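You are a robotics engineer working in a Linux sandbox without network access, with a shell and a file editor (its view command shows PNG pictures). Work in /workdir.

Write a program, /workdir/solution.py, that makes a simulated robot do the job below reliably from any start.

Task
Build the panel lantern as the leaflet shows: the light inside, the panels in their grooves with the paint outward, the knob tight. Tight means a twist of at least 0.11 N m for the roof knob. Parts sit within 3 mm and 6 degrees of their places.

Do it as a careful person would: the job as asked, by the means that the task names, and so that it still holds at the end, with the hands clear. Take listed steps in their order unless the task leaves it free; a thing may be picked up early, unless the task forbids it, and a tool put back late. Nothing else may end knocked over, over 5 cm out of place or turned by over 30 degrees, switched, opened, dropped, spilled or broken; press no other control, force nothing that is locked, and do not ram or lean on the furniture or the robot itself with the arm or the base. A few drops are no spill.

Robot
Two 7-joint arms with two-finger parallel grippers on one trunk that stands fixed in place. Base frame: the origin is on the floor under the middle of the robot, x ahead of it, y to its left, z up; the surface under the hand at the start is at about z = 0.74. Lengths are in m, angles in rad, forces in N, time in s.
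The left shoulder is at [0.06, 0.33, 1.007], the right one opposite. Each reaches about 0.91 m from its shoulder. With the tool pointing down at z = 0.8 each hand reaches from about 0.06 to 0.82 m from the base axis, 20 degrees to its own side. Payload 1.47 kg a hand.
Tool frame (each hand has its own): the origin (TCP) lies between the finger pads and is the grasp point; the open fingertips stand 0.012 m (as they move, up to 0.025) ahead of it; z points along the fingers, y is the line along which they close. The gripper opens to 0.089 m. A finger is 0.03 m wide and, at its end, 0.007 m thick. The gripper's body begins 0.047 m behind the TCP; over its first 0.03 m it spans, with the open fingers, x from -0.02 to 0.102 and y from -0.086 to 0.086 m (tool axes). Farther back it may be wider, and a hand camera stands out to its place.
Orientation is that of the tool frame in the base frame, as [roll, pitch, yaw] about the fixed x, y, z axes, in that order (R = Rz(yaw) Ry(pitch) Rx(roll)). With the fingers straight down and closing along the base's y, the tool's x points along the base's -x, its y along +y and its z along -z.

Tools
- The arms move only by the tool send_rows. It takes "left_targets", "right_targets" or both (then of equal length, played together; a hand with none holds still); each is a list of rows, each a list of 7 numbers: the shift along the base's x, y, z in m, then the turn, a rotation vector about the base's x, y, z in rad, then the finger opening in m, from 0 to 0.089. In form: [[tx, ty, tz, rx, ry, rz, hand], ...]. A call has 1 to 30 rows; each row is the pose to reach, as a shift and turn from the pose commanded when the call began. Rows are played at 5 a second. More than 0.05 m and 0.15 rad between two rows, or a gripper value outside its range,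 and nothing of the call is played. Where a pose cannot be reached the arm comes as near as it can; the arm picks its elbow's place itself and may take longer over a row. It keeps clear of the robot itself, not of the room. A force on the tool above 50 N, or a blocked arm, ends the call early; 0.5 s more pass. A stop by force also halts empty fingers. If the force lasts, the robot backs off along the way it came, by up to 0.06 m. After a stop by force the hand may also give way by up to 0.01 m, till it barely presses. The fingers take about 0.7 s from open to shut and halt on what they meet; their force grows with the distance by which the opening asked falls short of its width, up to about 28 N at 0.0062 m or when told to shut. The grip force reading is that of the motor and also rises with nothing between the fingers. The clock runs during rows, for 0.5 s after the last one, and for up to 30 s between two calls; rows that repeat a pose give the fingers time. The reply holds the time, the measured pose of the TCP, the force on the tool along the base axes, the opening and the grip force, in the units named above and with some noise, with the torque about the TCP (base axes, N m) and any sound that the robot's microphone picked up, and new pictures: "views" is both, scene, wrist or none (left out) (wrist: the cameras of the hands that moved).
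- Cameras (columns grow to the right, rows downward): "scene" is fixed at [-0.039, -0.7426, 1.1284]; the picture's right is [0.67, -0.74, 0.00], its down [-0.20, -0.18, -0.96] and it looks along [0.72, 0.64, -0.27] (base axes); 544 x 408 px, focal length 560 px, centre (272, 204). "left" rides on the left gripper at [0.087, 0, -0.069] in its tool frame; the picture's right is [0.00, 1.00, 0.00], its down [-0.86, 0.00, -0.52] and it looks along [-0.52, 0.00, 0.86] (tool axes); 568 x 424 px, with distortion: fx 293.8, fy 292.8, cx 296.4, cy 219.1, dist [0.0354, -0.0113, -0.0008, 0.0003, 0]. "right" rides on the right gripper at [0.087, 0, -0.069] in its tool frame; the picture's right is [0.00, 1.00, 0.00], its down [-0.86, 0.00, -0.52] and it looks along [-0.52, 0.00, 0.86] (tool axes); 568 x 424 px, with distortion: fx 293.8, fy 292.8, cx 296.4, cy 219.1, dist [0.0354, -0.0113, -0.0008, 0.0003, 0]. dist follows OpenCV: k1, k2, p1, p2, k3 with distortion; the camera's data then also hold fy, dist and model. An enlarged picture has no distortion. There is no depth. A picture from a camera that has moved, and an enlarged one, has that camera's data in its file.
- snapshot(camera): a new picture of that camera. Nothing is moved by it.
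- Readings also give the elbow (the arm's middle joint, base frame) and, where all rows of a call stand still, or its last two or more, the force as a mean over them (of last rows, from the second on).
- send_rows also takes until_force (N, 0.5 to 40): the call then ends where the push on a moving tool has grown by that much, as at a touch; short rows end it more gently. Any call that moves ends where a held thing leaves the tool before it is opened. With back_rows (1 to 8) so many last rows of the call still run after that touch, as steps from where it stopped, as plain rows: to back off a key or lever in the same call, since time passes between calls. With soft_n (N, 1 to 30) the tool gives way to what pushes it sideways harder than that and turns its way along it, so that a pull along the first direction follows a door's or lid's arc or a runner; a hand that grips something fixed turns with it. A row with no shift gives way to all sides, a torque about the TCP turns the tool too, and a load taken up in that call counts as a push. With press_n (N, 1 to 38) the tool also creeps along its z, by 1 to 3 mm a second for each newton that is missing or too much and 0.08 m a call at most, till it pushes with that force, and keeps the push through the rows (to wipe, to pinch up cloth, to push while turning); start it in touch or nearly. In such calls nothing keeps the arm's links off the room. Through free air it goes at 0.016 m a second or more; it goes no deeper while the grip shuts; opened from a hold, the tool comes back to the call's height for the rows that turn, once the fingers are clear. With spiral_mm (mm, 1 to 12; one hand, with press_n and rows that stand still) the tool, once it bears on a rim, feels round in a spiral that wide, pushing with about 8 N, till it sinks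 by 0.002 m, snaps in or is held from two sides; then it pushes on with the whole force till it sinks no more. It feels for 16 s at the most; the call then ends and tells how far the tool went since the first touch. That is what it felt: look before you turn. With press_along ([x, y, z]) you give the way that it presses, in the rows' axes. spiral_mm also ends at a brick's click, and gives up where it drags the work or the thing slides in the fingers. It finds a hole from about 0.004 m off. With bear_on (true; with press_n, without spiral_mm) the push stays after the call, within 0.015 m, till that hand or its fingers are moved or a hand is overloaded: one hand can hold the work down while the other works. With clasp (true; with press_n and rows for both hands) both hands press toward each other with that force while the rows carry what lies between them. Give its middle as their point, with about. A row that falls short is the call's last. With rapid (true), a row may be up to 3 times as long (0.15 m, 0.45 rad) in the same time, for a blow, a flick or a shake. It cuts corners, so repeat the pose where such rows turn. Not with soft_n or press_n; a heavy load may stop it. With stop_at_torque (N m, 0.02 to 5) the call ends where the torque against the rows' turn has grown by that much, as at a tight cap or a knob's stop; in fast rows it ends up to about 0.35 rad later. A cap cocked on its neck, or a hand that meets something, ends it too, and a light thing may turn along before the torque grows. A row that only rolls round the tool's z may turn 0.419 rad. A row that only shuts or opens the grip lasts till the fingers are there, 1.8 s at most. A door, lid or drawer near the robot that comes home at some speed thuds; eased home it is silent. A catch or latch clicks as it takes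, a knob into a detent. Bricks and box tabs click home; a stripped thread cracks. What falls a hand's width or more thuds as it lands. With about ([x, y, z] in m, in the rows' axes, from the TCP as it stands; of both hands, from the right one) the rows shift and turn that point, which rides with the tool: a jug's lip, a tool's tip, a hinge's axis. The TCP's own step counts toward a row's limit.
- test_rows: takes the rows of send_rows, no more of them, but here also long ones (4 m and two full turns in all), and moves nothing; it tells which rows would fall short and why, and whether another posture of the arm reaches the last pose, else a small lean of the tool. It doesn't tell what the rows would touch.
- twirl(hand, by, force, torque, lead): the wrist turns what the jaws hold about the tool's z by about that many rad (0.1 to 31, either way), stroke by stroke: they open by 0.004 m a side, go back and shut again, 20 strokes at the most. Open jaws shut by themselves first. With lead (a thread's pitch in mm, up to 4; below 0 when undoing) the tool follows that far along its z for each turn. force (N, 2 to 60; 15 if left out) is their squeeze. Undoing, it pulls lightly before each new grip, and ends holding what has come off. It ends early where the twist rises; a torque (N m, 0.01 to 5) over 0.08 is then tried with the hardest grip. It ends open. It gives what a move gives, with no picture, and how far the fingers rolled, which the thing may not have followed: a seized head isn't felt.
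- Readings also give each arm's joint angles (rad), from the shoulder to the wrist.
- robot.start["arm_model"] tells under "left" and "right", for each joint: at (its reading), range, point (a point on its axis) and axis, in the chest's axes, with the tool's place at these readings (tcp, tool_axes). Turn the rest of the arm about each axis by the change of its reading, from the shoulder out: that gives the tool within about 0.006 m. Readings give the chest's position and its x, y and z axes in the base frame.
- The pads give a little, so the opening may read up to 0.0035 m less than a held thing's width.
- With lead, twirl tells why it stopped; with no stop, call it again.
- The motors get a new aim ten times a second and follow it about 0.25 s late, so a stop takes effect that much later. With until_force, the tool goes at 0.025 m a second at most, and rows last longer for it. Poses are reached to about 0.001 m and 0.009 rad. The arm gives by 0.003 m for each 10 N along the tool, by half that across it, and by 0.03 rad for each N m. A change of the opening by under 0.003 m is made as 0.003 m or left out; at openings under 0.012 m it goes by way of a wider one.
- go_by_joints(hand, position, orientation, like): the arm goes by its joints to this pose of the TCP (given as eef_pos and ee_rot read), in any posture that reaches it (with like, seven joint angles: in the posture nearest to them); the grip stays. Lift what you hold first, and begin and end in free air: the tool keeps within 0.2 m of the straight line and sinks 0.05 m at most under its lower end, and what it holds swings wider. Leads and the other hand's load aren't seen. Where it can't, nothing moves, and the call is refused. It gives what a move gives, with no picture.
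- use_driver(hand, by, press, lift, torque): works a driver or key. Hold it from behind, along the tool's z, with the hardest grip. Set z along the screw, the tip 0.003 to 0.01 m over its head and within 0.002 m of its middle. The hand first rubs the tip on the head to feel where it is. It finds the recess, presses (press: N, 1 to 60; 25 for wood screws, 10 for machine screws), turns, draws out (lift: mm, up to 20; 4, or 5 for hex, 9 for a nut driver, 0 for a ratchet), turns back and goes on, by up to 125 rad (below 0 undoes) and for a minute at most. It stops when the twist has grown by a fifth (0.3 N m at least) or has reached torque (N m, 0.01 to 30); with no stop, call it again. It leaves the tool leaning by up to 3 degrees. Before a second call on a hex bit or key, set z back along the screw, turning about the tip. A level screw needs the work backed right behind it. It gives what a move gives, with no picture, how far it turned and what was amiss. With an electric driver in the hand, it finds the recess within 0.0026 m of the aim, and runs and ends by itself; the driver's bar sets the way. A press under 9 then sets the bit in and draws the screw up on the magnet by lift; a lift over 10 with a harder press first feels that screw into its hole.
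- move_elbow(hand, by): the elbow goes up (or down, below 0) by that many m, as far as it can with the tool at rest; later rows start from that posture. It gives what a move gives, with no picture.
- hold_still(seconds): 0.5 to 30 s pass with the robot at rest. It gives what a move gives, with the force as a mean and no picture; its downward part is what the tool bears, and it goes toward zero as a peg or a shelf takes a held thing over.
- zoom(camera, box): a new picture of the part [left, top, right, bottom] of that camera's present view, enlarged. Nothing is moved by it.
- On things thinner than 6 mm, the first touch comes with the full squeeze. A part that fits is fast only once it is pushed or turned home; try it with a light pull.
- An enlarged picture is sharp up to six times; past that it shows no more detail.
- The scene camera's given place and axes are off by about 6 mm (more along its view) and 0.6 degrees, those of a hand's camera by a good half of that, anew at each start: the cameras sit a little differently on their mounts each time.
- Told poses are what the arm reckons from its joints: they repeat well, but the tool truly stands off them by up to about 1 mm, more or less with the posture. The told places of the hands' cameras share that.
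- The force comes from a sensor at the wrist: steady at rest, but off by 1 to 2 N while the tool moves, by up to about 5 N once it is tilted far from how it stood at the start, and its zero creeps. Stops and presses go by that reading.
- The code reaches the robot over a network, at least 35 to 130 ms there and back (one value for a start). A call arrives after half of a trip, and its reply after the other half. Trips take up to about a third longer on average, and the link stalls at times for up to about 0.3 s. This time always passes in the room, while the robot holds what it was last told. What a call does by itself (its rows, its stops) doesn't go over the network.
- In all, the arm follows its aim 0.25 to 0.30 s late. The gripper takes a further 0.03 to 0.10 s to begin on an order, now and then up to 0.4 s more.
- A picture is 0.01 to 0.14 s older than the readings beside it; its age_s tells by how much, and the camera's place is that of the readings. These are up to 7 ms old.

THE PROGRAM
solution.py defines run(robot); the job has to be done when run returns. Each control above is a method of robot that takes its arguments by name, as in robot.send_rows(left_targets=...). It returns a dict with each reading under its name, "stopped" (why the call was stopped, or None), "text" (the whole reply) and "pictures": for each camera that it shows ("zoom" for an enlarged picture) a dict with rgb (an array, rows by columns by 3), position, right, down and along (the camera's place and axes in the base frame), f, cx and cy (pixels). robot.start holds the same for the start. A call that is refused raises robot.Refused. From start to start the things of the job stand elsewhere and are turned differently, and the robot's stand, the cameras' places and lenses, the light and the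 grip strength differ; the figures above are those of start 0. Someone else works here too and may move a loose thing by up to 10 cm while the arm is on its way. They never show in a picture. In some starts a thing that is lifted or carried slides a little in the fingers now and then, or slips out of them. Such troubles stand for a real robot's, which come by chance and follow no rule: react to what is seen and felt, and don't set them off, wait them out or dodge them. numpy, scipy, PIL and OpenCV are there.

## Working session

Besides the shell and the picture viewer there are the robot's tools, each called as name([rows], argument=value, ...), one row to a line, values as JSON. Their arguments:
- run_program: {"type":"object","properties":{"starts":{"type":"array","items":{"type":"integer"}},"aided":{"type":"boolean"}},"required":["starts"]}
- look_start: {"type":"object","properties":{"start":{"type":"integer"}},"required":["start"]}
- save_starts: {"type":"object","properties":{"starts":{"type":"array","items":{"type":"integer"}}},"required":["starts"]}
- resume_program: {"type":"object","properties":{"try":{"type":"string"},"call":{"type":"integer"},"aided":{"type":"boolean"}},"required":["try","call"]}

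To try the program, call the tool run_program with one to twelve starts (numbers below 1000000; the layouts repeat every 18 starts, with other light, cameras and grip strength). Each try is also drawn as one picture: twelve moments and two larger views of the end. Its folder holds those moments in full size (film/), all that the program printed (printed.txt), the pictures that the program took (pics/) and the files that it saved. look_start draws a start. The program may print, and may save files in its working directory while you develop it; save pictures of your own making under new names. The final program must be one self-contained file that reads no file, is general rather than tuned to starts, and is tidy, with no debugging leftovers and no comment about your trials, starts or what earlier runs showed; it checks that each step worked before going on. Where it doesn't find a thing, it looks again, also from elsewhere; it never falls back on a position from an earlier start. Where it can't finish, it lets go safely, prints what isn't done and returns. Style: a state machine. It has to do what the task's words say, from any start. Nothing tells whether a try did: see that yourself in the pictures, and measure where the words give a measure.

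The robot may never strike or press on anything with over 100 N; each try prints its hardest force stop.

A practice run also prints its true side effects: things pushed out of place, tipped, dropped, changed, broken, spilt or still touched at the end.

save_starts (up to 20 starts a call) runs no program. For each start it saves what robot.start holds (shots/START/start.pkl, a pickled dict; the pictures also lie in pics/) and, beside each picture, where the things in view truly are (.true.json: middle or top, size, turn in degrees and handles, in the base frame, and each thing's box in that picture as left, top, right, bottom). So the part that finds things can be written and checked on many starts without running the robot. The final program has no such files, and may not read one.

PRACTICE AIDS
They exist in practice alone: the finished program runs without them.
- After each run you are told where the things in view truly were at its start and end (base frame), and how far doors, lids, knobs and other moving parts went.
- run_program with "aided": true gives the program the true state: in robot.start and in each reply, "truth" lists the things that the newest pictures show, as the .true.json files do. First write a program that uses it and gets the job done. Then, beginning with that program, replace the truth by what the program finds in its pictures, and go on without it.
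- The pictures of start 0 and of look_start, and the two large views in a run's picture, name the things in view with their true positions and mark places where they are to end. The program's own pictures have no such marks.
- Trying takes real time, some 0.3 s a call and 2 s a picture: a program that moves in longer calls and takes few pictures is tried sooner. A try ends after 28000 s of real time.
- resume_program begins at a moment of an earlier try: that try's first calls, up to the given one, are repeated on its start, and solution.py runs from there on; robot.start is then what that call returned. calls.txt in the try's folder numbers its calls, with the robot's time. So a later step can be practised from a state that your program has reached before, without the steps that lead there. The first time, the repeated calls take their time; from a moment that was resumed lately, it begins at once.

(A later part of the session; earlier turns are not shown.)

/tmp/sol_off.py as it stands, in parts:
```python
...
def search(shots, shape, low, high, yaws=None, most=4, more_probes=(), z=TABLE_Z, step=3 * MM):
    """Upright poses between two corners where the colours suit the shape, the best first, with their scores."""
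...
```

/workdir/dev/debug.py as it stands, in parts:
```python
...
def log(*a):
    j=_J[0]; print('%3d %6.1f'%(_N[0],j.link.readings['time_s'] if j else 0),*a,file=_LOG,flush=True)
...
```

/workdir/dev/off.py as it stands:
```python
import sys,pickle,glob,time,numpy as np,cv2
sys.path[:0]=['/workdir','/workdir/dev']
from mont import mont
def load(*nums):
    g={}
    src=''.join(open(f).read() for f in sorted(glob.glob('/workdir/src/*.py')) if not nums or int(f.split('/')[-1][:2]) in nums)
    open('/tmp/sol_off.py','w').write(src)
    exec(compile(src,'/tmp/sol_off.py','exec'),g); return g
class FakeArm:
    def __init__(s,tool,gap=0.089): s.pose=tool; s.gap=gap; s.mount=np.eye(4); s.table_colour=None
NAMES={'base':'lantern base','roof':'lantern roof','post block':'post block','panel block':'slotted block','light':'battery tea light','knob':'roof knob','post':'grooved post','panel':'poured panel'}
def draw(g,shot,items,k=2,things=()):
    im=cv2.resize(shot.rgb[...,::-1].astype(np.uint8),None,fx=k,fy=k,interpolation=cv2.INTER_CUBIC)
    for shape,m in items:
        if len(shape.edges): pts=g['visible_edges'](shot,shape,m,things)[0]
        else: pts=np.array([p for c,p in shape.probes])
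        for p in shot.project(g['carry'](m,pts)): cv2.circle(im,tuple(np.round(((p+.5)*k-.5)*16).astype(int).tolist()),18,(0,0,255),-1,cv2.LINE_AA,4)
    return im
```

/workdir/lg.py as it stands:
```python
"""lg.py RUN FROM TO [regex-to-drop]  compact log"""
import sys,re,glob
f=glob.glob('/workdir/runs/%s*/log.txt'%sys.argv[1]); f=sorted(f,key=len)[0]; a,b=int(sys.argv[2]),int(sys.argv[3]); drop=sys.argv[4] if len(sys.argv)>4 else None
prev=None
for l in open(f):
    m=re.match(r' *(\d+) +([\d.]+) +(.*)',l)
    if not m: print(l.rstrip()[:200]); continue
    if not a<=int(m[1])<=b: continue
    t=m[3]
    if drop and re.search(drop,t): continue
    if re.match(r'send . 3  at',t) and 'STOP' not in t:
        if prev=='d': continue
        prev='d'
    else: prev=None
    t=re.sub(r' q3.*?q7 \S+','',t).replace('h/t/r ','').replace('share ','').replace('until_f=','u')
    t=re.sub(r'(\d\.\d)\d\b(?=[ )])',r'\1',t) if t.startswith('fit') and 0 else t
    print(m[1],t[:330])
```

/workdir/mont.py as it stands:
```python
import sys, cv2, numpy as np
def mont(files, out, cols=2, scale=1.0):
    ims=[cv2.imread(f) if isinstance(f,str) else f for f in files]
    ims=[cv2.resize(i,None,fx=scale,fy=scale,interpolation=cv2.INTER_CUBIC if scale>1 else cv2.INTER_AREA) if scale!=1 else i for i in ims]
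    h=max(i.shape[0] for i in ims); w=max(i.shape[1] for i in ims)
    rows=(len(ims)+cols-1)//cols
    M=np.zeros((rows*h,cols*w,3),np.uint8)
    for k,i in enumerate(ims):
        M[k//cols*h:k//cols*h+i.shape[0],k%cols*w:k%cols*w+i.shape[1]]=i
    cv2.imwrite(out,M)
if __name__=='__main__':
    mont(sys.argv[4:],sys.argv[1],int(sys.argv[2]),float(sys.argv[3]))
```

View /tmp/m.png

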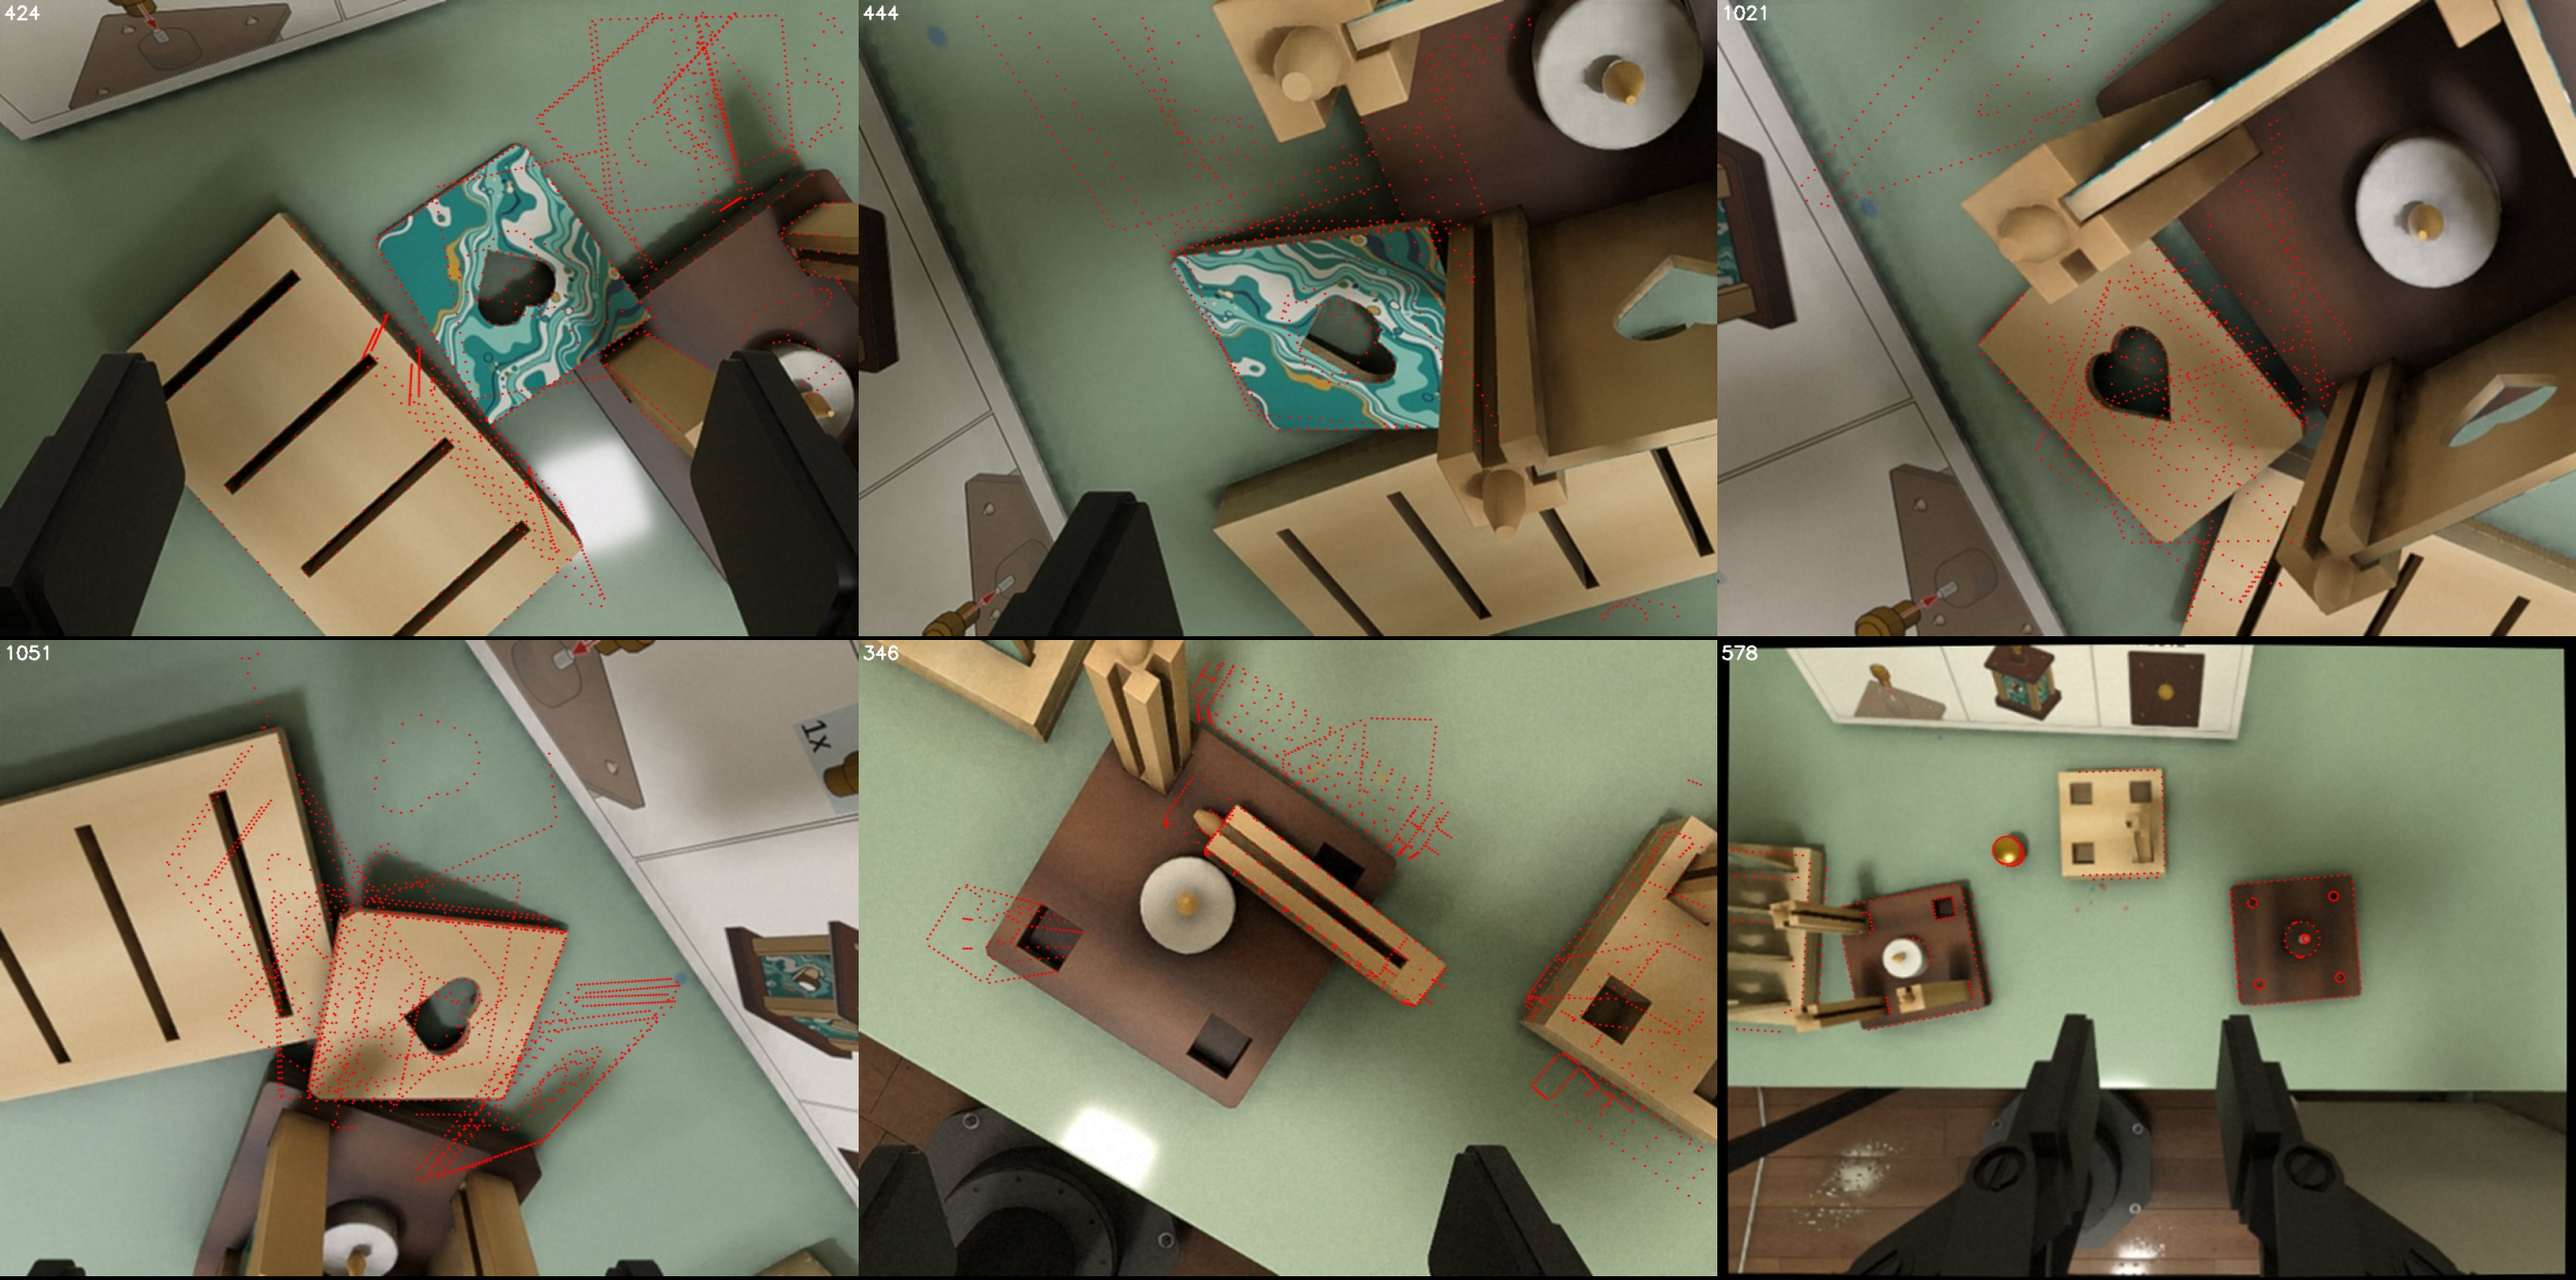

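```bash
cd /workdir; grep -E "^ *(159|161|162|163) " runs/028_start16/log.txt | cut -c1-260; python3 lg.py 028_start14 275 334 | cut -c1-160 | tail -32; grep -n "def paint_ahead" -A22 src/30_vision.py; grep -n "def alike" -B14 -A10 src/35_stereo.py
```

```text
159  274.0    send r 4  at 550.8 46.2 903.4 h/t/r 100.4 -4.7 -0.0 F [-0.1 -0.4  0.6] Tz 0.0 gap 88.8 q3 -1.6 q5 -1.3 q6 1.7/1.2 q7 -0.5/1.1 
161  275.0    send r 3  at 558.1 42.0 907.9 h/t/r 100.1 -4.7 0.1 F [ 0.  -0.1  0.4] Tz -0.01 gap 88.8 q3 -1.6 q5 -1.3 q6 1.7/1.2 q7 -0.5/1.1 
162  276.0    move r 0 by=0.15 at 558.3 41.8 907.5 h/t/r 100.1 -4.8 0.0 F [-0.1 -0.1  0.6] Tz -0.01 gap 88.8 q3 -1.6 q5 -1.3 q6 1.7/1.2 q7 -0.5/1.1 
163  276.8    send r 3  at 564.3 37.9 911.0 h/t/r 100.1 -4.7 0.1 F [ 0.  -0.1  0.3] Tz 0.0 gap 88.8 q3 -1.6 q5 -1.3 q6 1.7/1.2 q7 -0.6/1.1 
163  276.8 TROUBLE the right hand did not arrive: out of reach
163  276.8 RECOVER post 2 
163  276.8 SURVEY post 2 
285 send l 3  at 464.7 -17.0 945.2 -96.4 -0.4 0.1 F [ 0.6 -0.6 -0.2] Tz 0.0 gap 4.0 
290 fit panel [290] 1.00 n 32 d (-1.46 0.34 0.11 | 0.05 0.68 0.02) at 464.9 -12.9 856.2 T -0.9 -4.6 3.8 y0 t1
290 fit base [290] 0.77 n 409 d (0.18 0.66 1.43 | 0.00 0.00 -0.18) at 507.4 -18.3 741.4 T 0.6 0.3 -1.4 y-0 t0
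290 fit post [290] 1.00 n 60 d (-0.01 -0.49 -0.03 | 0.54 0.04 0.06) at 459.7 -56.5 749.4 T 0.4 0.1 -1.4 y-0 t1
291 send l 3  at 464.3 -17.2 944.7 -96.4 0.7 0.2 F [ 0.  -0.4 -0.1] Tz 0.01 gap 4.0 
295 fit panel [295] 0.97 n 34 d (-1.42 -0.14 0.14 | -0.00 0.77 -0.01) at 464.8 -12.5 856.2 T -0.7 -5.3 3.8 y-0 t0
295 fit base [295] 0.72 n 405 d (-0.01 0.16 1.01 | 0.00 0.00 -0.01) at 507.4 -18.2 741.0 T 0.6 0.2 -1.0 y-0 t0
295 fit post [295] 0.72 n 60 d (0.00 -0.34 -0.01 | 0.39 0.02 -0.01) at 459.7 -56.2 749.0 T 0.3 -0.4 -1.0 y-0 t1
296 send l 3  at 464.8 -17.4 944.7 -96.4 1.2 0.0 F [ 0.5 -0.6 -0.2] Tz 0.0 gap 4.0 
309 fit panel [309] 1.00 n 32 d (-0.30 0.05 0.04 | -0.01 0.13 0.01) at 464.9 -13.7 856.0 T -0.7 -5.6 3.0 y0 t1
309 fit base [309] 0.70 n 403 d (-0.12 -0.23 1.30 | 0.00 0.00 0.03) at 507.3 -18.4 741.3 T 0.7 0.4 -1.3 y-0 t0
309 fit post [309] 0.45 n 60 d (-0.00 0.06 0.01 | -0.08 0.01 -0.09) at 459.6 -56.1 749.3 T -0.6 -2.0 -1.3 y-0 t2
310 send l 3  at 464.0 -17.2 945.0 -96.4 1.4 -0.1 F [ 0.8 -0.2 -0.2] Tz -0.01 gap 4.0 
322 INSERT panel 2 left panel try 0
323 send l 7 u3 at 464.6 -18.3 938.4 -96.7 1.3 -0.3 F [ 0.8 -0.4  0.2] Tz -0.01 gap 4.0 
324 send l 30 u4 at 464.3 -18.1 874.9 -96.7 1.2 -0.3 F [0.8 0.4 0.1] Tz 0.0 gap 4.0 STOP row 24 (left hand): the force on the tool changed by as muc
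325 send l 11 u7 at 464.2 -18.4 858.6 -96.7 1.2 -0.3 F [ 0.5 -0.2 -1.2] Tz -0.02 gap 4.0 STOP row 9 (left hand): the force on the tool changed by as much
325 RESULT panel try 0 RELEASE off x -0.30..-0.29 y 0.07..0.20 left 6.7
325 RELEASE panel 2 left panel try 0
326 send l 1  at 464.3 -18.5 859.7 -96.7 1.2 -0.3 F [ 0.5 -0.6  0.2] Tz 0.0 gap 18.2 
327 send l 4  at 464.5 -18.4 884.5 -96.7 1.3 -0.2 F [ 0.5 -0.3  0.1] Tz 0.0 gap 18.2 
327 CHECK panel 3 left panel try 0
328 send l 11  at 477.9 4.5 919.6 -37.8 29.9 0.0 F [ 0.6 -0.3  0.2] Tz -0.02 gap 18.2 
329 fit base [329] 0.45 n 575 d (-1.43 -2.92 -0.70 | 0.00 0.00 2.77) at 505.5 -21.1 739.3 T -0.5 0.1 0.7 y-0 t0
330 send l 9  at 492.3 -21.8 925.8 12.1 15.0 0.1 F [ 1.  -0.2  0.3] Tz 0.01 gap 18.2 
331 fit base [331] 0.43 n 499 d (-0.26 -1.70 -0.81 | 0.00 0.00 0.99) at 506.8 -20.0 739.2 T -1.8 -1.0 0.8 y2 t0
332 send l 15  at 506.9 -2.6 925.8 -87.9 15.0 0.1 F [ 0.8 -0.2  0.2] Tz -0.04 gap 18.2 
333 fit base [333] 0.38 n 547 d (-0.07 -1.59 -0.40 | 0.00 0.00 1.14) at 507.0 -19.9 739.6 T -2.0 -1.1 0.4 y1 t0
333 TROUBLE the panel is not seen in its place
333 RECOVER panel 2 
333 SURVEY panel 2 
334 send l 13  at 509.6 129.8 1110.6 -0.2 30.3 0.0 F [ 0.5 -0.5  0.1] Tz 0.03 gap 18.2 
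232:def paint_ahead(shot, m, things):
233-    """A panel's pose, turned round if need be so that its paint is where the shot shows it."""
234-    eye = carry(inverse(m), shot.eye[:3, 3])
235-    face = carry(m, [(x * side * MM, 2 * MM * np.sign(eye[1]), z * MM)
236-                     for x in range(20, 33, 2) for side in (1, -1) for z in range(24, 72, 2)])
237-    face = face[shot.sees(face, things)]
238-    bare = shot.sample(shot.colours['wood'], shot.project(face)[None]).mean() if len(face) > 40 else 0.5
239-    if abs(eye[1]) < 0.04 or 0.4 < bare < 0.7:
240-        raise Trouble('the paint of a panel is not seen')
241-    return m if (bare < 0.5) == (eye[1] < 0) else m @ upright(0, 0, 0, np.pi)
242-
243-
244-def search(shots, shape, low, high, yaws=None, most=4, more_probes=(), z=TABLE_Z, step=3 * MM):
245-    """Upright poses between two corners where the colours suit the shape, the best first, with their scores."""
246-    if yaws is None:
247-        yaws = np.arange(0, shape.period, 4 * DEG) if shape.period else [0.0]
248-    probes = shape.probes + list(more_probes)
249-    pad = int(max(np.hypot(*point[:2]) for _, point in probes) / step) + 2
250-    xs, ys = (a + step * np.arange(-pad, round((b - a) / step) + 1 + pad) for a, b in zip(low, high))
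251-    maps = {}
252-    for colour, level in {(colour, point[2]) for colour, point in probes}:
253-        total = weight = 0
254-        for shot in shots:
71-        u[..., 2] *= np.linalg.det(u @ v)[:, None]
72-        turns = u @ v
73-        places = here - (turns @ there[..., None])[..., 0]
74-        places[:, 2] = np.maximum(places[:, 2], TABLE_Z - MM - (turns[:, 2] @ model[::7, 0].T).min(1))
75-        keep = np.argsort(-weights.sum(1))[:max(80, int(0.94 * len(turns)))]
76-        turns, places = turns[keep], places[keep]
77-    out = []
78-    for turn, place in zip(turns, places):
79-        m = pose(place, Rotation.from_matrix(turn).as_rotvec())
80-        if len(out) < most and not any(alike(shape, m, other, 4 * MM) for other in out):
81-            out.append(m)
82-    return out
83-
84-
85:def alike(shape, a, b, within):
86-    """Whether a shape fills the same room at both poses, the same end up."""
87-    axis = [(0, 0, 0), (0, 0, shape.height)]
88-    return (np.abs(carry(a, axis) - carry(b, axis)).max() < within
89-            and (not shape.period or distance_to(carry(a, shape.skin[::5]), b, shape.solids).max() < within))
90-
91-
92-def lookalikes(shape, m):
93-    """The poses that are easily taken for m: turned end for end, and about the shape's own axis."""
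94-    middle = upright(0, 0, shape.solids[0, :, 2].mean() if shape in (POST, PANEL, LIGHT, ROOF) else shape.height / 2)
95-    flips = [np.eye(4), middle @ pose(turn=(0, np.pi, 0)) @ inverse(middle)]
```

```bash
cd /workdir; python3 lg.py 028_start14 272 290 | cut -c1-160; cat src/30_vision.py | sed -n 1,231p
```

```text
272 send l 7  at 466.0 219.9 922.2 -15.2 24.5 0.2 F [ 0.4 -0.6  0.1] Tz 0.02 gap 18.2 
273 fit panel block [273] 0.95 n 83 d (0.33 0.08 0.01 | 0.00 0.00 -0.05) at 583.2 186.5 740.0 T -0.2 -0.5 -0.0 y-0 t0
274 fit panel [274] 0.98 n 120 d (-0.37 -0.12 -0.30 | -0.18 0.04 0.07) at 605.3 180.2 748.5 T -0.1 -0.2 -0.5 y180 t0
274 PAINT bare 0.02 n 336 eye 0.094
274 PAINT T -0.1 -0.2 -0.5 y-0 t0
274 PLAN panel lean 0 to base w 4 ov 28
274 PICK panel 2 left panel try 0
275 send l 14  at 605.0 180.3 908.1 -105.5 -0.4 0.2 F [0.1 0.2 0.2] Tz 0.0 gap 22.1 
276 send l 8 u6 at 605.0 180.0 872.9 -105.5 -0.4 0.3 F [ 0.3 -0.4  0.2] Tz 0.0 gap 22.1 
277 fit panel block [277] 0.96 n 114 d (-0.58 -0.06 0.00 | 0.00 0.00 0.01) at 583.1 185.9 740.0 T -0.1 0.1 0.0 y-0 t0
277 fit panel [277] 0.76 n 118 d (0.07 -0.31 -0.04 | -0.13 -0.16 -0.15) at 604.9 179.6 748.4 T 0.2 0.3 -0.4 y-0 t0
278 send l 9 u6 at 605.2 180.1 832.3 -105.5 -0.4 0.2 F [ 0.4 -0.5  0. ] Tz 0.0 gap 22.1 
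279 send l 1  at 604.7 180.0 833.1 -106.0 -0.4 0.2 F [ 0.3 -0.3 -0.2] Tz 0.0 gap 4.0 
280 send l 4  at 605.2 179.7 854.9 -106.0 -0.4 0.3 F [ 0.1 -0.2 -0.3] Tz 0.0 gap 4.0 
280 ALIGN panel 2 left panel try 0
281 send l 12  at 465.1 -12.6 967.6 -96.4 -0.4 0.1 F [ 0.6 -0.4 -0.2] Tz 0.01 gap 4.0 
282 fit panel [282] 0.97 n 40 d (-1.94 0.17 -4.14 | 0.08 -0.66 0.01) at 465.7 -10.1 878.8 T -0.6 -3.1 4.2 y0 t0
282 fit base [282] 0.83 n 442 d (-0.07 -0.80 1.45 | 0.00 0.00 -0.06) at 507.3 -18.6 741.4 T 0.7 0.6 -1.4 y-0 t0
282 fit post [282] 0.96 n 55 d (0.06 -0.08 -0.01 | -0.08 0.08 -0.47) at 469.4 28.9 749.4 T 0.6 1.2 -1.4 y-0 t0
282 fit post [282] 0.97 n 60 d (-0.03 -0.05 -0.02 | 0.02 0.05 -0.03) at 459.7 -56.5 749.4 T 0.3 0.5 -1.4 y-0 t0
283 send l 5 u4 at 464.4 -16.6 946.7 -96.4 -0.9 0.3 F [ 0.7 -0.6 -0.1] Tz 0.0 gap 4.0 
284 fit panel [284] 1.00 n 34 d (-1.46 -0.27 0.13 | -0.12 0.86 -0.01) at 465.3 -11.9 858.0 T -1.0 -4.3 4.0 y0 t1
284 fit base [284] 0.80 n 410 d (-0.08 -0.35 1.54 | 0.00 0.00 0.04) at 507.2 -18.9 741.5 T 0.8 0.9 -1.5 y-1 t0
284 fit post [284] 0.98 n 60 d (-0.01 -0.06 -0.03 | 0.01 0.04 -0.32) at 459.6 -56.9 749.5 T 0.4 0.9 -1.5 y-0 t0
285 send l 3  at 464.7 -17.0 945.2 -96.4 -0.4 0.1 F [ 0.6 -0.6 -0.2] Tz 0.0 gap 4.0 
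290 fit panel [290] 1.00 n 32 d (-1.46 0.34 0.11 | 0.05 0.68 0.02) at 464.9 -12.9 856.2 T -0.9 -4.6 3.8 y0 t1
290 fit base [290] 0.77 n 409 d (0.18 0.66 1.43 | 0.00 0.00 -0.18) at 507.4 -18.3 741.4 T 0.6 0.3 -1.4 y-0 t0
290 fit post [290] 1.00 n 60 d (-0.01 -0.49 -0.03 | 0.54 0.04 0.06) at 459.7 -56.5 749.4 T 0.4 0.1 -1.4 y-0 t1

# ---------------------------------------------------------------- pictures

def camera_pose(picture):
    m = np.eye(4)
    m[:3] = np.array([picture[k] for k in ('right', 'down', 'along', 'position')]).T
    return squared_up(m)


def ramp(value, zero, one):
    return np.clip((value - zero) / (one - zero), 0, 1)


def log_colours(rgb):
    """Per pixel: redness, blueness and brightness, as logarithms."""
    r, g, b = np.moveaxis(np.log(cv2.GaussianBlur(rgb, (0, 0), 0.8) + 3), 2, 0)
    return np.dstack([r - g, b - g, g])


Crossings = collections.namedtuple('Crossings', 'pixels across pixel_size offsets width slope peaks')


class Shot:
    """A picture of a hand's camera, free of distortion."""

    def __init__(self, picture, arm):
        self.arm, self.tool, self.gap = arm, arm.pose, arm.gap
        self.told = camera_pose(picture)
        self.focal = picture['f']
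        self.centre = np.array([picture['cx'], picture['cy']]) - 0.5
        rgb = picture['rgb']
        if 'dist' in picture:
            lens, pinhole = (np.array([[self.focal, 0, self.centre[0]], [0, fy, self.centre[1]], [0, 0, 1]])
                             for fy in (picture['fy'], self.focal))
            rgb = cv2.undistort(rgb, lens, np.array(picture['dist']), None, pinhole)
        self.rgb = rgb.astype(np.float32)
        self.size = np.array(rgb.shape[1::-1])

    @property
    def eye(self):
        return self.told @ self.arm.mount

    def project(self, points):
        local = carry(inverse(self.eye), points)
        return local[..., :2] / np.maximum(local[..., 2:], 1e-4) * self.focal + self.centre

    def inside(self, pixels, margin=2):
        return ((pixels > margin) & (pixels < self.size - 1 - margin)).all(-1)

    def sees(self, points, things, grow=1.2 * MM):
        """Which points lie in the picture, with neither the fingers nor the things before them."""
        eye, fingers = self.eye[:3, 3], finger_boxes(self.gap)
        seen = self.inside(self.project(points), 8) & ~hidden_by(points, eye, self.tool, fingers, 0 if 0.002 < self.gap < 0.01 else MM)
        for thing in things:
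            seen &= ~hidden_by(points, eye, thing.pose, thing.shape.solids, grow)
        return seen

    @staticmethod
    def sample(image, pixels, how=cv2.INTER_LINEAR):
        return cv2.remap(image, pixels.astype(np.float32), None, how, borderMode=cv2.BORDER_REPLICATE)

    def table_colour(self):
        """The commonest colour where the table is."""
        pixels = self.project(grid(np.arange(0.5, 0.76, 0.005), np.arange(-0.45, 0.28, 0.005), TABLE_Z))
        colours = self.sample(log_colours(self.rgb), pixels)[self.inside(pixels)]
        return np.median(colours[colours[:, 0] <= np.median(colours[:, 0])], axis=0)

    def colours(self):
        """How well each pixel agrees with each named colour, from 0 to 1."""
        red, blue, bright = np.moveaxis(log_colours(self.rgb) - self.arm.table_colour.astype(np.float32), 2, 0)
        warm, rosy = ramp(red, 0.1, 0.18), red + blue
        return {'table': ramp(red, 0.16, 0.1) * ramp(red, -0.16, -0.1) * ramp(bright, -1.7, -1.3),
                'wood': warm * ramp(rosy, 0.24, 0.17) * ramp(rosy, -0.3, -0.15) * ramp(bright, -1.5, -1.1),
                'brown': ramp(red, 0.18, 0.28) * ramp(rosy, 0.15, 0.22) * ramp(bright, -0.1, -0.35),
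                'white': ramp(red, 0.05, 0.1) * ramp(red, 0.26, 0.2) * ramp(rosy, 0.1, 0.17) * ramp(bright, -0.9, -0.6),
                'gold': warm * ramp(rosy, -0.15, -0.4),
                'flame': ramp(red, 0.18, 0.26) * ramp(rosy, 0.15, 0.05)}

    def crossings(self, points, directions, reach):
        """Lines across the edges at the points: where they lie and how steeply the colour changes along them."""
        pixels = self.project(points)
        along = self.project(points + directions * 1e-4) - pixels
        along /= np.maximum(np.linalg.norm(along, axis=1, keepdims=True), 1e-9)
        across = along[:, ::-1] * (1, -1)
        pixel_size = carry(inverse(self.eye), points)[:, 2] / self.focal
        width = np.clip(reach / pixel_size, 2, 60)[:, None]
        offsets = np.arange(-np.ceil(width.max()) - 4, np.ceil(width.max()) + 4.1, 0.5)
        line = pixels[:, None] + offsets[:, None] * across[:, None]
        profile = sum(self.sample(self.rgb, line + k * along[:, None], cv2.INTER_CUBIC) for k in range(-2, 3)) / 5
        slope = 2 * np.linalg.norm(gaussian_filter1d(profile, 2, axis=1, order=1), axis=2)
        peaks = (slope >= np.roll(slope, 1, 1)) & (slope > np.roll(slope, -1, 1)) & (slope > 2) & (np.abs(offsets) <= width)
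        return Crossings(pixels, across, pixel_size, offsets, width, slope, peaks)

    def planes(self, pixels, across):
        """Normals, in the camera's frame, of the planes through the eye and lines in the picture."""
        return np.column_stack([across, -(across * (pixels - self.centre) / self.focal).sum(1)])

    def edge_planes(self, points, directions, reach):
        """Finds edges near the points: the planes through them and the eye, which were found, and the pixels' size."""
        pixels, across, pixel_size, offsets, width, slope, peaks = self.crossings(points, directions, reach)
        merit = peaks * np.sqrt(slope) * np.exp(-0.7 * (offsets / width) ** 2)
        best, rows = np.clip(merit.argmax(1), 1, len(offsets) - 2), np.arange(len(points))
        before, at, after = (slope[rows, best + k] for k in (-1, 0, 1))
        shift = offsets[best] + 0.25 * np.clip((before - after) / np.minimum(before - 2 * at + after, -1e-6), -1, 1)
        normals = self.planes(pixels + shift[:, None] * across, across)
        return normals / np.linalg.norm(normals, axis=1, keepdims=True), merit.max(1) > 0, pixel_size


def grid(xs, ys, z):
    x, y = np.meshgrid(xs, ys, indexing='ij')
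    return np.dstack([x, y, np.full_like(x, z)])


def visible_edges(shot, shape, m, things):
    """Points and directions, in the shape's frame, of the edges that the shot shows."""
    eye = carry(inverse(m), shot.eye[:3, 3])
    sight = eye - shape.edges[:, 0]
    sight /= np.linalg.norm(sight, axis=1, keepdims=True)
    facing = (shape.edges[:, 2:] * sight[:, None]).sum(2)
    grazed = (facing.min(1) > 0) & (shape.rounded | (facing.min(1) < 0.07))
    end_on = np.abs((shape.edges[:, 1] * sight).sum(1)) > 0.995
    edges = list(shape.edges[(facing.max(1) > 0.07) & ~grazed & ~end_on, :2])
    for radius, low, high in shape.drums:
        if np.hypot(*eye[:2]) > 2 * radius:
            for side in (1, -1):
                angle = np.arctan2(eye[1], eye[0]) + side * np.arccos(radius / np.hypot(*eye[:2]))
                edges += [((radius * np.cos(angle), radius * np.sin(angle), z), UP) for z in np.linspace(low, high, 5)]
    points, directions = np.array(edges).reshape(-1, 2, 3).transpose(1, 0, 2)
    seen = shot.sees(carry(m, points), things) & ~hidden_by(points, eye, np.eye(4), shape.solids, -1.2 * MM)
    return points[seen], directions[seen]


Fit = collections.namedtuple('Fit', 'pose share count')
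ON_TABLE = freedom(10, 10, 1, 0, 0, 10)


def scan(shots, shape, guess, slack, things, reach, about):
    """Of very many steps within reach, the one that lays most of the shape's edges on edges of the pictures."""
    tables, lever = [], np.zeros(6)
    for shot in shots:
        points, directions = visible_edges(shot, shape, guess, things)
        if len(points):
            lines = shot.crossings(carry(guess, points), directions @ guess[:3, :3].T, 1.5 * reach)
            own = shot.planes(lines.pixels, lines.across) @ (inverse(shot.eye) @ guess @ about)[:3, :3]
            slopes = np.hstack([own, np.cross(carry(inverse(about), points), own)])
            blur = max(2.0, 0.8 * MM / np.median(lines.pixel_size))
            merit = 2.5 * blur * gaussian_filter1d(lines.peaks * np.sqrt(np.minimum(lines.slope / 10, 1)), blur, axis=1)
            tables.append((2 * slopes / lines.pixel_size[:, None], np.minimum(merit, 1)))
            lever = np.maximum(lever, np.abs(slopes).max(0))
    dice, best = np.random.default_rng(0), np.zeros((1, 6))
    spread = np.minimum(1, 0.6 * reach / np.maximum(lever * slack, 1e-9)) * (slack > 0)
    for narrow in (1, 0.4, 0.15) if tables else ():
        trials = np.vstack([best, dice.choice(best, 1000) + dice.normal(size=(1000, 6)) * spread * narrow])
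        hits = [merit[np.arange(len(merit)), np.clip(np.rint(trials * slack @ slopes.T + merit.shape[1] // 2),
                                                     0, merit.shape[1] - 1).astype(int)] for slopes, merit in tables]
        best = trials[np.argsort(0.008 * (trials ** 2).sum(1) - np.hstack(hits).mean(1))[:12]]
    return best[0]


def fit(shots, shape, guess, slack=ON_TABLE, things=(), reach=3 * MM, about=np.eye(4), mount_slack=None):
    """Moves a shape until its edges lie on those of the pictures; with mount_slack the camera's mount too.

    The slack counts along and round the axes of `about`, a pose in the shape's frame.
    The result tells which share of how many edge samples lie on an edge.
    """
    slack = np.concatenate([slack, np.zeros(6) if mount_slack is None else mount_slack])
    if not shape.period and lean_of(guess) < 0.1:
        slack[5] = 0
        slack[2] *= slack[3] > 0
    arm, mount = shots[0].arm, shots[0].arm.mount
    change, m = np.zeros(12), guess
    if mount_slack is None:
        change[:6] = scan(shots, shape, guess, slack[:6], things, reach, about)
        m, reach = guess @ about @ pose(*(change * slack)[:6].reshape(2, 3)) @ inverse(about), 1.2 * MM
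    reaches = [reach] + list(np.geomspace(reach, 0.7 * MM, 2 + int(np.log2(max(reach / MM, 1)) * 1.5))) + [0.7 * MM]
    for reach in reaches:
        found, count = [], 0
        for shot in shots:
            points, directions = visible_edges(shot, shape, m, things)
            count += len(points)
            if len(points):
                planes, ok, pixel = shot.edge_planes(carry(m, points), directions @ m[:3, :3].T, reach)
                found.append((shot, carry(inverse(about), points[ok]), planes[ok], pixel[ok]))
        if sum(len(points) for _, points, _, _ in found) < 6:
            return Fit(guess, 0.0, count)
        pixel = np.concatenate([f[3] for f in found])
        scale = np.maximum(0.3 * reach, 0.4 * pixel)
        for _ in range(5):
            misses, slopes = [], []
            for shot, points, planes, _ in found:
                to_camera = inverse(shot.eye) @ m @ about
                seen, own = carry(to_camera, points), planes @ to_camera[:3, :3]
                misses.append((planes * seen).sum(1))
                slopes.append(np.hstack([own, np.cross(points, own), -planes, -np.cross(seen, planes)]))
            misses, slopes = np.concatenate(misses), np.concatenate(slopes) * slack
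            weights = 1 / (4 * scale ** 2 + 4 * misses ** 2)
            change -= np.linalg.solve(slopes.T * weights @ slopes + np.eye(12), slopes.T * weights @ misses + change)
            step = change * slack
            m = guess @ about @ pose(step[:3], step[3:6]) @ inverse(about)
            if mount_slack is not None:
                arm.mount = mount @ pose(step[6:9], step[9:])
    close = np.abs(misses) < np.maximum((0.35 if shape.period else 0.6) * MM, 0.9 * pixel)
    return Fit(m, float(close.sum() / count), count)


def best_fit(shots, shape, guesses, *limits):
    """Fits from one guess after the other till one is good; a later one has to be clearly better."""
    best = None
    for guess in guesses:
        result = fit(shots, shape, guess, *limits)
        if best is None or result.share * min(1, result.count / max(best.count, 1)) > best.share + 0.08:
            best = result
        if best.share > (0.87 if shape in (PANEL, PANEL_END_ON) else 0.8):
            break
    return best


def grooves_ahead(shot, m):
    """A post's pose, turned by quarters until its grooves are those that the shot shows from above."""
    steps = []
    for k in range(4):
        walls = grid(np.arange(6, 9.1, 0.5), [-3.5, -1.5, 1.5, 3.5], 104) * MM
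        colours = np.log(shot.sample(shot.rgb, shot.project(carry(m @ upright(0, 0, 0, k * QUARTER), walls))) + 5)
        steps.append(np.abs(colours[:, ::2] - colours[:, 1::2]).mean())
    k = max(range(4), key=lambda k: min(steps[k], steps[(k + 1) % 4]))
    if min(steps[k], steps[(k + 1) % 4]) < 1.6 * max(steps[k - 1], steps[k - 2]):
        raise Trouble('the grooves of a post are not seen')
    return m @ upright(0, 0, 0, k * QUARTER)
```

```bash
cd /workdir; grep -E "^ *282 " runs/028_start14/log.txt | cut -c1-160; ls runs/028_start14/pics | head -3; cat dev/off2.py; python3 mont.py /tmp/m.png 2 0.9 runs/028_start14/ov_282.jpg runs/028_start14/ov_309.jpg
```

```text
282  446.3     fit panel [282] share 0.97 n 40 d (-1.94 0.17 -4.14 | 0.08 -0.66 0.01) at 465.7 -10.1 878.8 T -0.6 -3.1 4.2 y0 t0
282  446.3     fit base [282] share 0.83 n 442 d (-0.07 -0.80 1.45 | 0.00 0.00 -0.06) at 507.3 -18.6 741.4 T 0.7 0.6 -1.4 y-0 t0
282  446.3     fit post [282] share 0.96 n 55 d (0.06 -0.08 -0.01 | -0.08 0.08 -0.47) at 469.4 28.9 749.4 T 0.6 1.2 -1.4 y-0 t0
282  446.3     fit post [282] share 0.97 n 60 d (-0.03 -0.05 -0.02 | 0.02 0.05 -0.03) at 459.7 -56.5 749.4 T 0.3 0.5 -1.4 y-0 t0
000_left.json
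000_left.png
000_right.json
from off import *
import json
def states(run): return [pickle.loads(s) for s in pickle.load(open(min(glob.glob(f'/workdir/runs/{run}*/states.pkl'),key=len),'rb'))]
def world(g,d):
    b=g['Bench'](); arms=[]
    for v in d['arms']:
        a=FakeArm(v['aim']); vars(a).update(v); arms.append(a)
    T=b.all+arms; b.lost=set(); b.table=d['table']
    for t,(c,l,lost) in zip(b.all,d['things']):
        t.carrier,t.local=(None if c is None else T[c]),l
        if lost: b.lost.add(t)
    for t,s in zip(b.all,d.get('seats',[])): t.seat=s
    b.fallen={T[i] for i in d.get('fallen',[])}
    return b,arms
def shot(g,run,n,arm,gap=None):
    R=min(glob.glob(f'/workdir/runs/{run}*'),key=len)
    calls=[int(l.split()[0]) for l in open(R+'/calls.txt') if l.split()[-1] in('zoom','snapshot')]
    files=sorted(glob.glob(R+'/pics/*.png'),key=lambda f:int(f.split('/')[-1].split('_')[0]))
    f=files[calls.index(n)-len(calls)]
    p=json.load(open(f[:-3]+'json')); p['rgb']=cv2.imread(f)[...,::-1].copy()
    arm.pose=g['camera_pose'](p)@g['inverse'](arm.camera); arm.gap=arm.opening if gap is None else gap
    return g['Shot'](p,arm)
```

View /tmp/m.png

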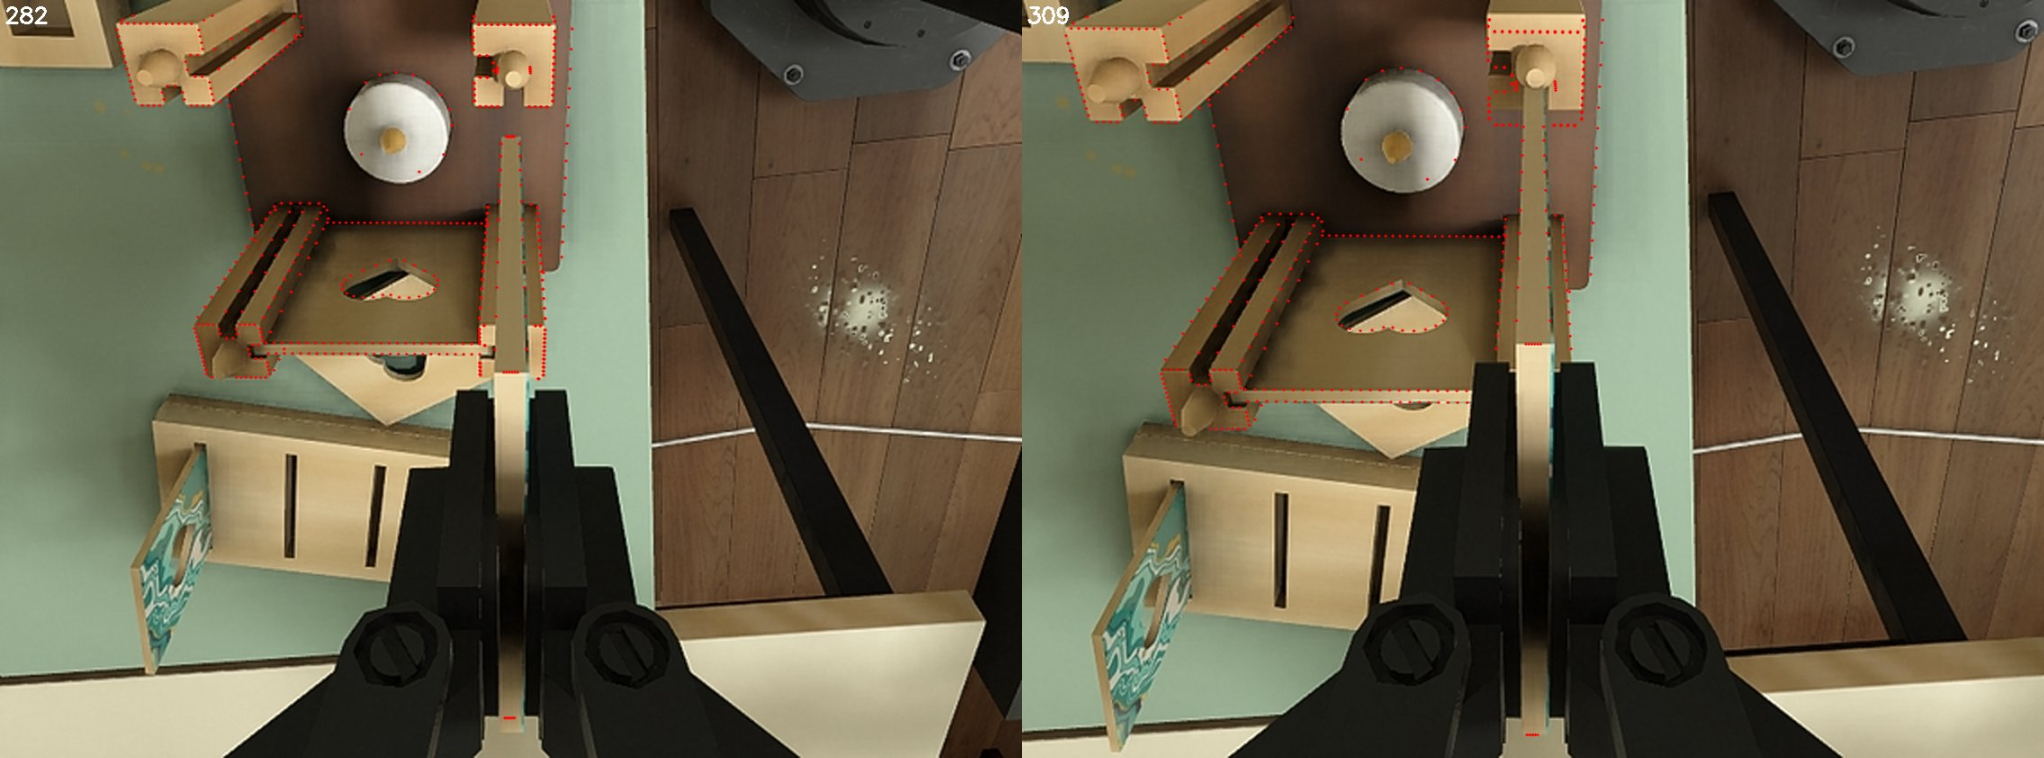

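```bash
cd /workdir; cat > dev/h3.py <<'E'
import re,glob,numpy as np
for f in sorted(glob.glob('runs/02[78]*/log.txt')):
    L=open(f).read().split('\n'); cur=None; out=[]; head=None
    for l in L:
        m=re.match(r' *(\d+) +[\d.]+ +(.*)',l)
        if not m: continue
        t=m[2]
        if t.startswith('PLAN'): cur=[] if re.search('panel.*to base',t) else None; held=False; n0=m[1]
        if cur is None: continue
        if t.startswith('ALIGN'): held=True
        h=re.search(r'h/t/r (\S+)',t)
        if h: head=np.radians(float(h[1]))
        k=re.match(r'fit panel \[.*share (\S+) n \d+ d \((\S+) (\S+) (\S+) \| (\S+) (\S+) (\S+)\).* T (\S+) (\S+) (\S+)',t)
        if k and held:
            v=list(map(float,k.groups())); cur.append((v[0],v[1],v[3],v[5],v[7]*np.cos(head)+v[8]*np.sin(head),v[9]))
        if t.startswith(('RELEASE','TROUBLE')):
            if cur and (max(abs(c[4]) for c in cur)>1.8 or max(abs(c[5]) for c in cur)>1.8 or max(abs(c[2]) for c in cur)>1):
                print(f[5:16],n0,t[:7],' | '.join('%.2f d %.1f %.1f %.1f T %.1f %.1f'%c for c in cur[:2]+cur[2:][-1:]),len(cur))
            elif cur: out.append(1)
            cur=None
    N=globals().get('N',0)+len(out)
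print(N,'fine')
E
python3 dev/h3.py
```

```text
028_start10 398 RELEASE 1.00 d 2.7 0.0 -0.1 T 1.6 0.0 | 1.00 d 0.7 0.1 -0.3 T 2.2 0.6 | 1.00 d 0.1 0.0 0.0 T 2.4 0.5 5
028_start10 452 RELEASE 1.00 d -1.9 -0.2 0.5 T 1.9 -0.4 | 1.00 d 1.1 -0.1 -0.5 T 1.0 0.0 | 1.00 d 0.5 -0.0 -0.0 T 0.7 -1.3 4
028_start12 454 RELEASE 0.95 d -0.1 -16.1 -0.6 T -0.8 -6.5 | 0.94 d -0.4 -0.0 0.1 T -0.0 -6.1 | 0.91 d -0.0 -0.0 0.1 T -0.3 -5.5 5
028_start12 617 TROUBLE 0.47 d -0.6 -0.0 -0.0 T -3.1 -0.8 1
028_start14 274 RELEASE 0.97 d -1.9 -4.1 -0.7 T 3.1 4.2 | 1.00 d -1.5 0.1 0.9 T 4.4 4.0 | 1.00 d -0.3 0.0 0.1 T 5.6 3.0 5
028_start15 397 RELEASE 1.00 d 3.0 -2.0 -0.3 T 2.8 1.3 | 1.00 d 1.6 0.1 -0.7 T 4.0 1.1 | 1.00 d -0.1 0.0 0.0 T 4.0 1.5 4
028_start15 967 RELEASE 1.00 d 2.1 -0.1 -0.5 T 1.9 0.4 | 1.00 d -1.4 -0.1 0.3 T 0.8 -0.2 | 1.00 d 2.0 0.2 -0.9 T 2.4 0.5 5
028_start17 299 RELEASE 1.00 d 1.9 -0.0 -1.1 T 1.5 0.1 | 1.00 d 0.2 0.0 0.1 T 1.8 0.2 | 1.00 d -0.4 0.0 0.1 T 1.2 0.5 5
028_start6/ 215 RELEASE 0.92 d -0.3 -0.1 -1.2 T -2.2 -4.6 | 0.78 d -0.1 0.0 0.1 T -1.9 -5.2 | 0.86 d 0.0 0.0 0.0 T 1.2 -1.6 8
028_start6/ 486 RELEASE 1.00 d -0.8 0.1 0.2 T 1.6 0.6 | 1.00 d -0.9 0.0 0.2 T 2.4 0.3 | 1.00 d 0.2 0.0 -0.1 T 1.9 0.1 4
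028_start8/ 690 TROUBLE 0.97 d -2.1 -0.0 0.6 T 1.3 0.6 | 1.00 d 0.5 -0.0 -0.1 T 0.8 0.6 | 1.00 d 0.5 -0.0 -0.4 T 3.2 8.6 17
028_start9/ 304 RELEASE 1.00 d 2.7 0.0 -0.7 T 1.2 1.4 | 1.00 d 0.4 0.0 -0.4 T 1.9 1.1 | 1.00 d 0.1 0.0 -0.1 T 1.5 1.2 3
028_start9/ 340 RELEASE 1.00 d -1.8 -0.2 0.6 T 1.6 0.9 | 1.00 d 0.3 -0.0 -0.0 T 1.9 0.8 | 1.00 d 0.1 -0.0 0.0 T 1.2 0.9 4
17 fine
```

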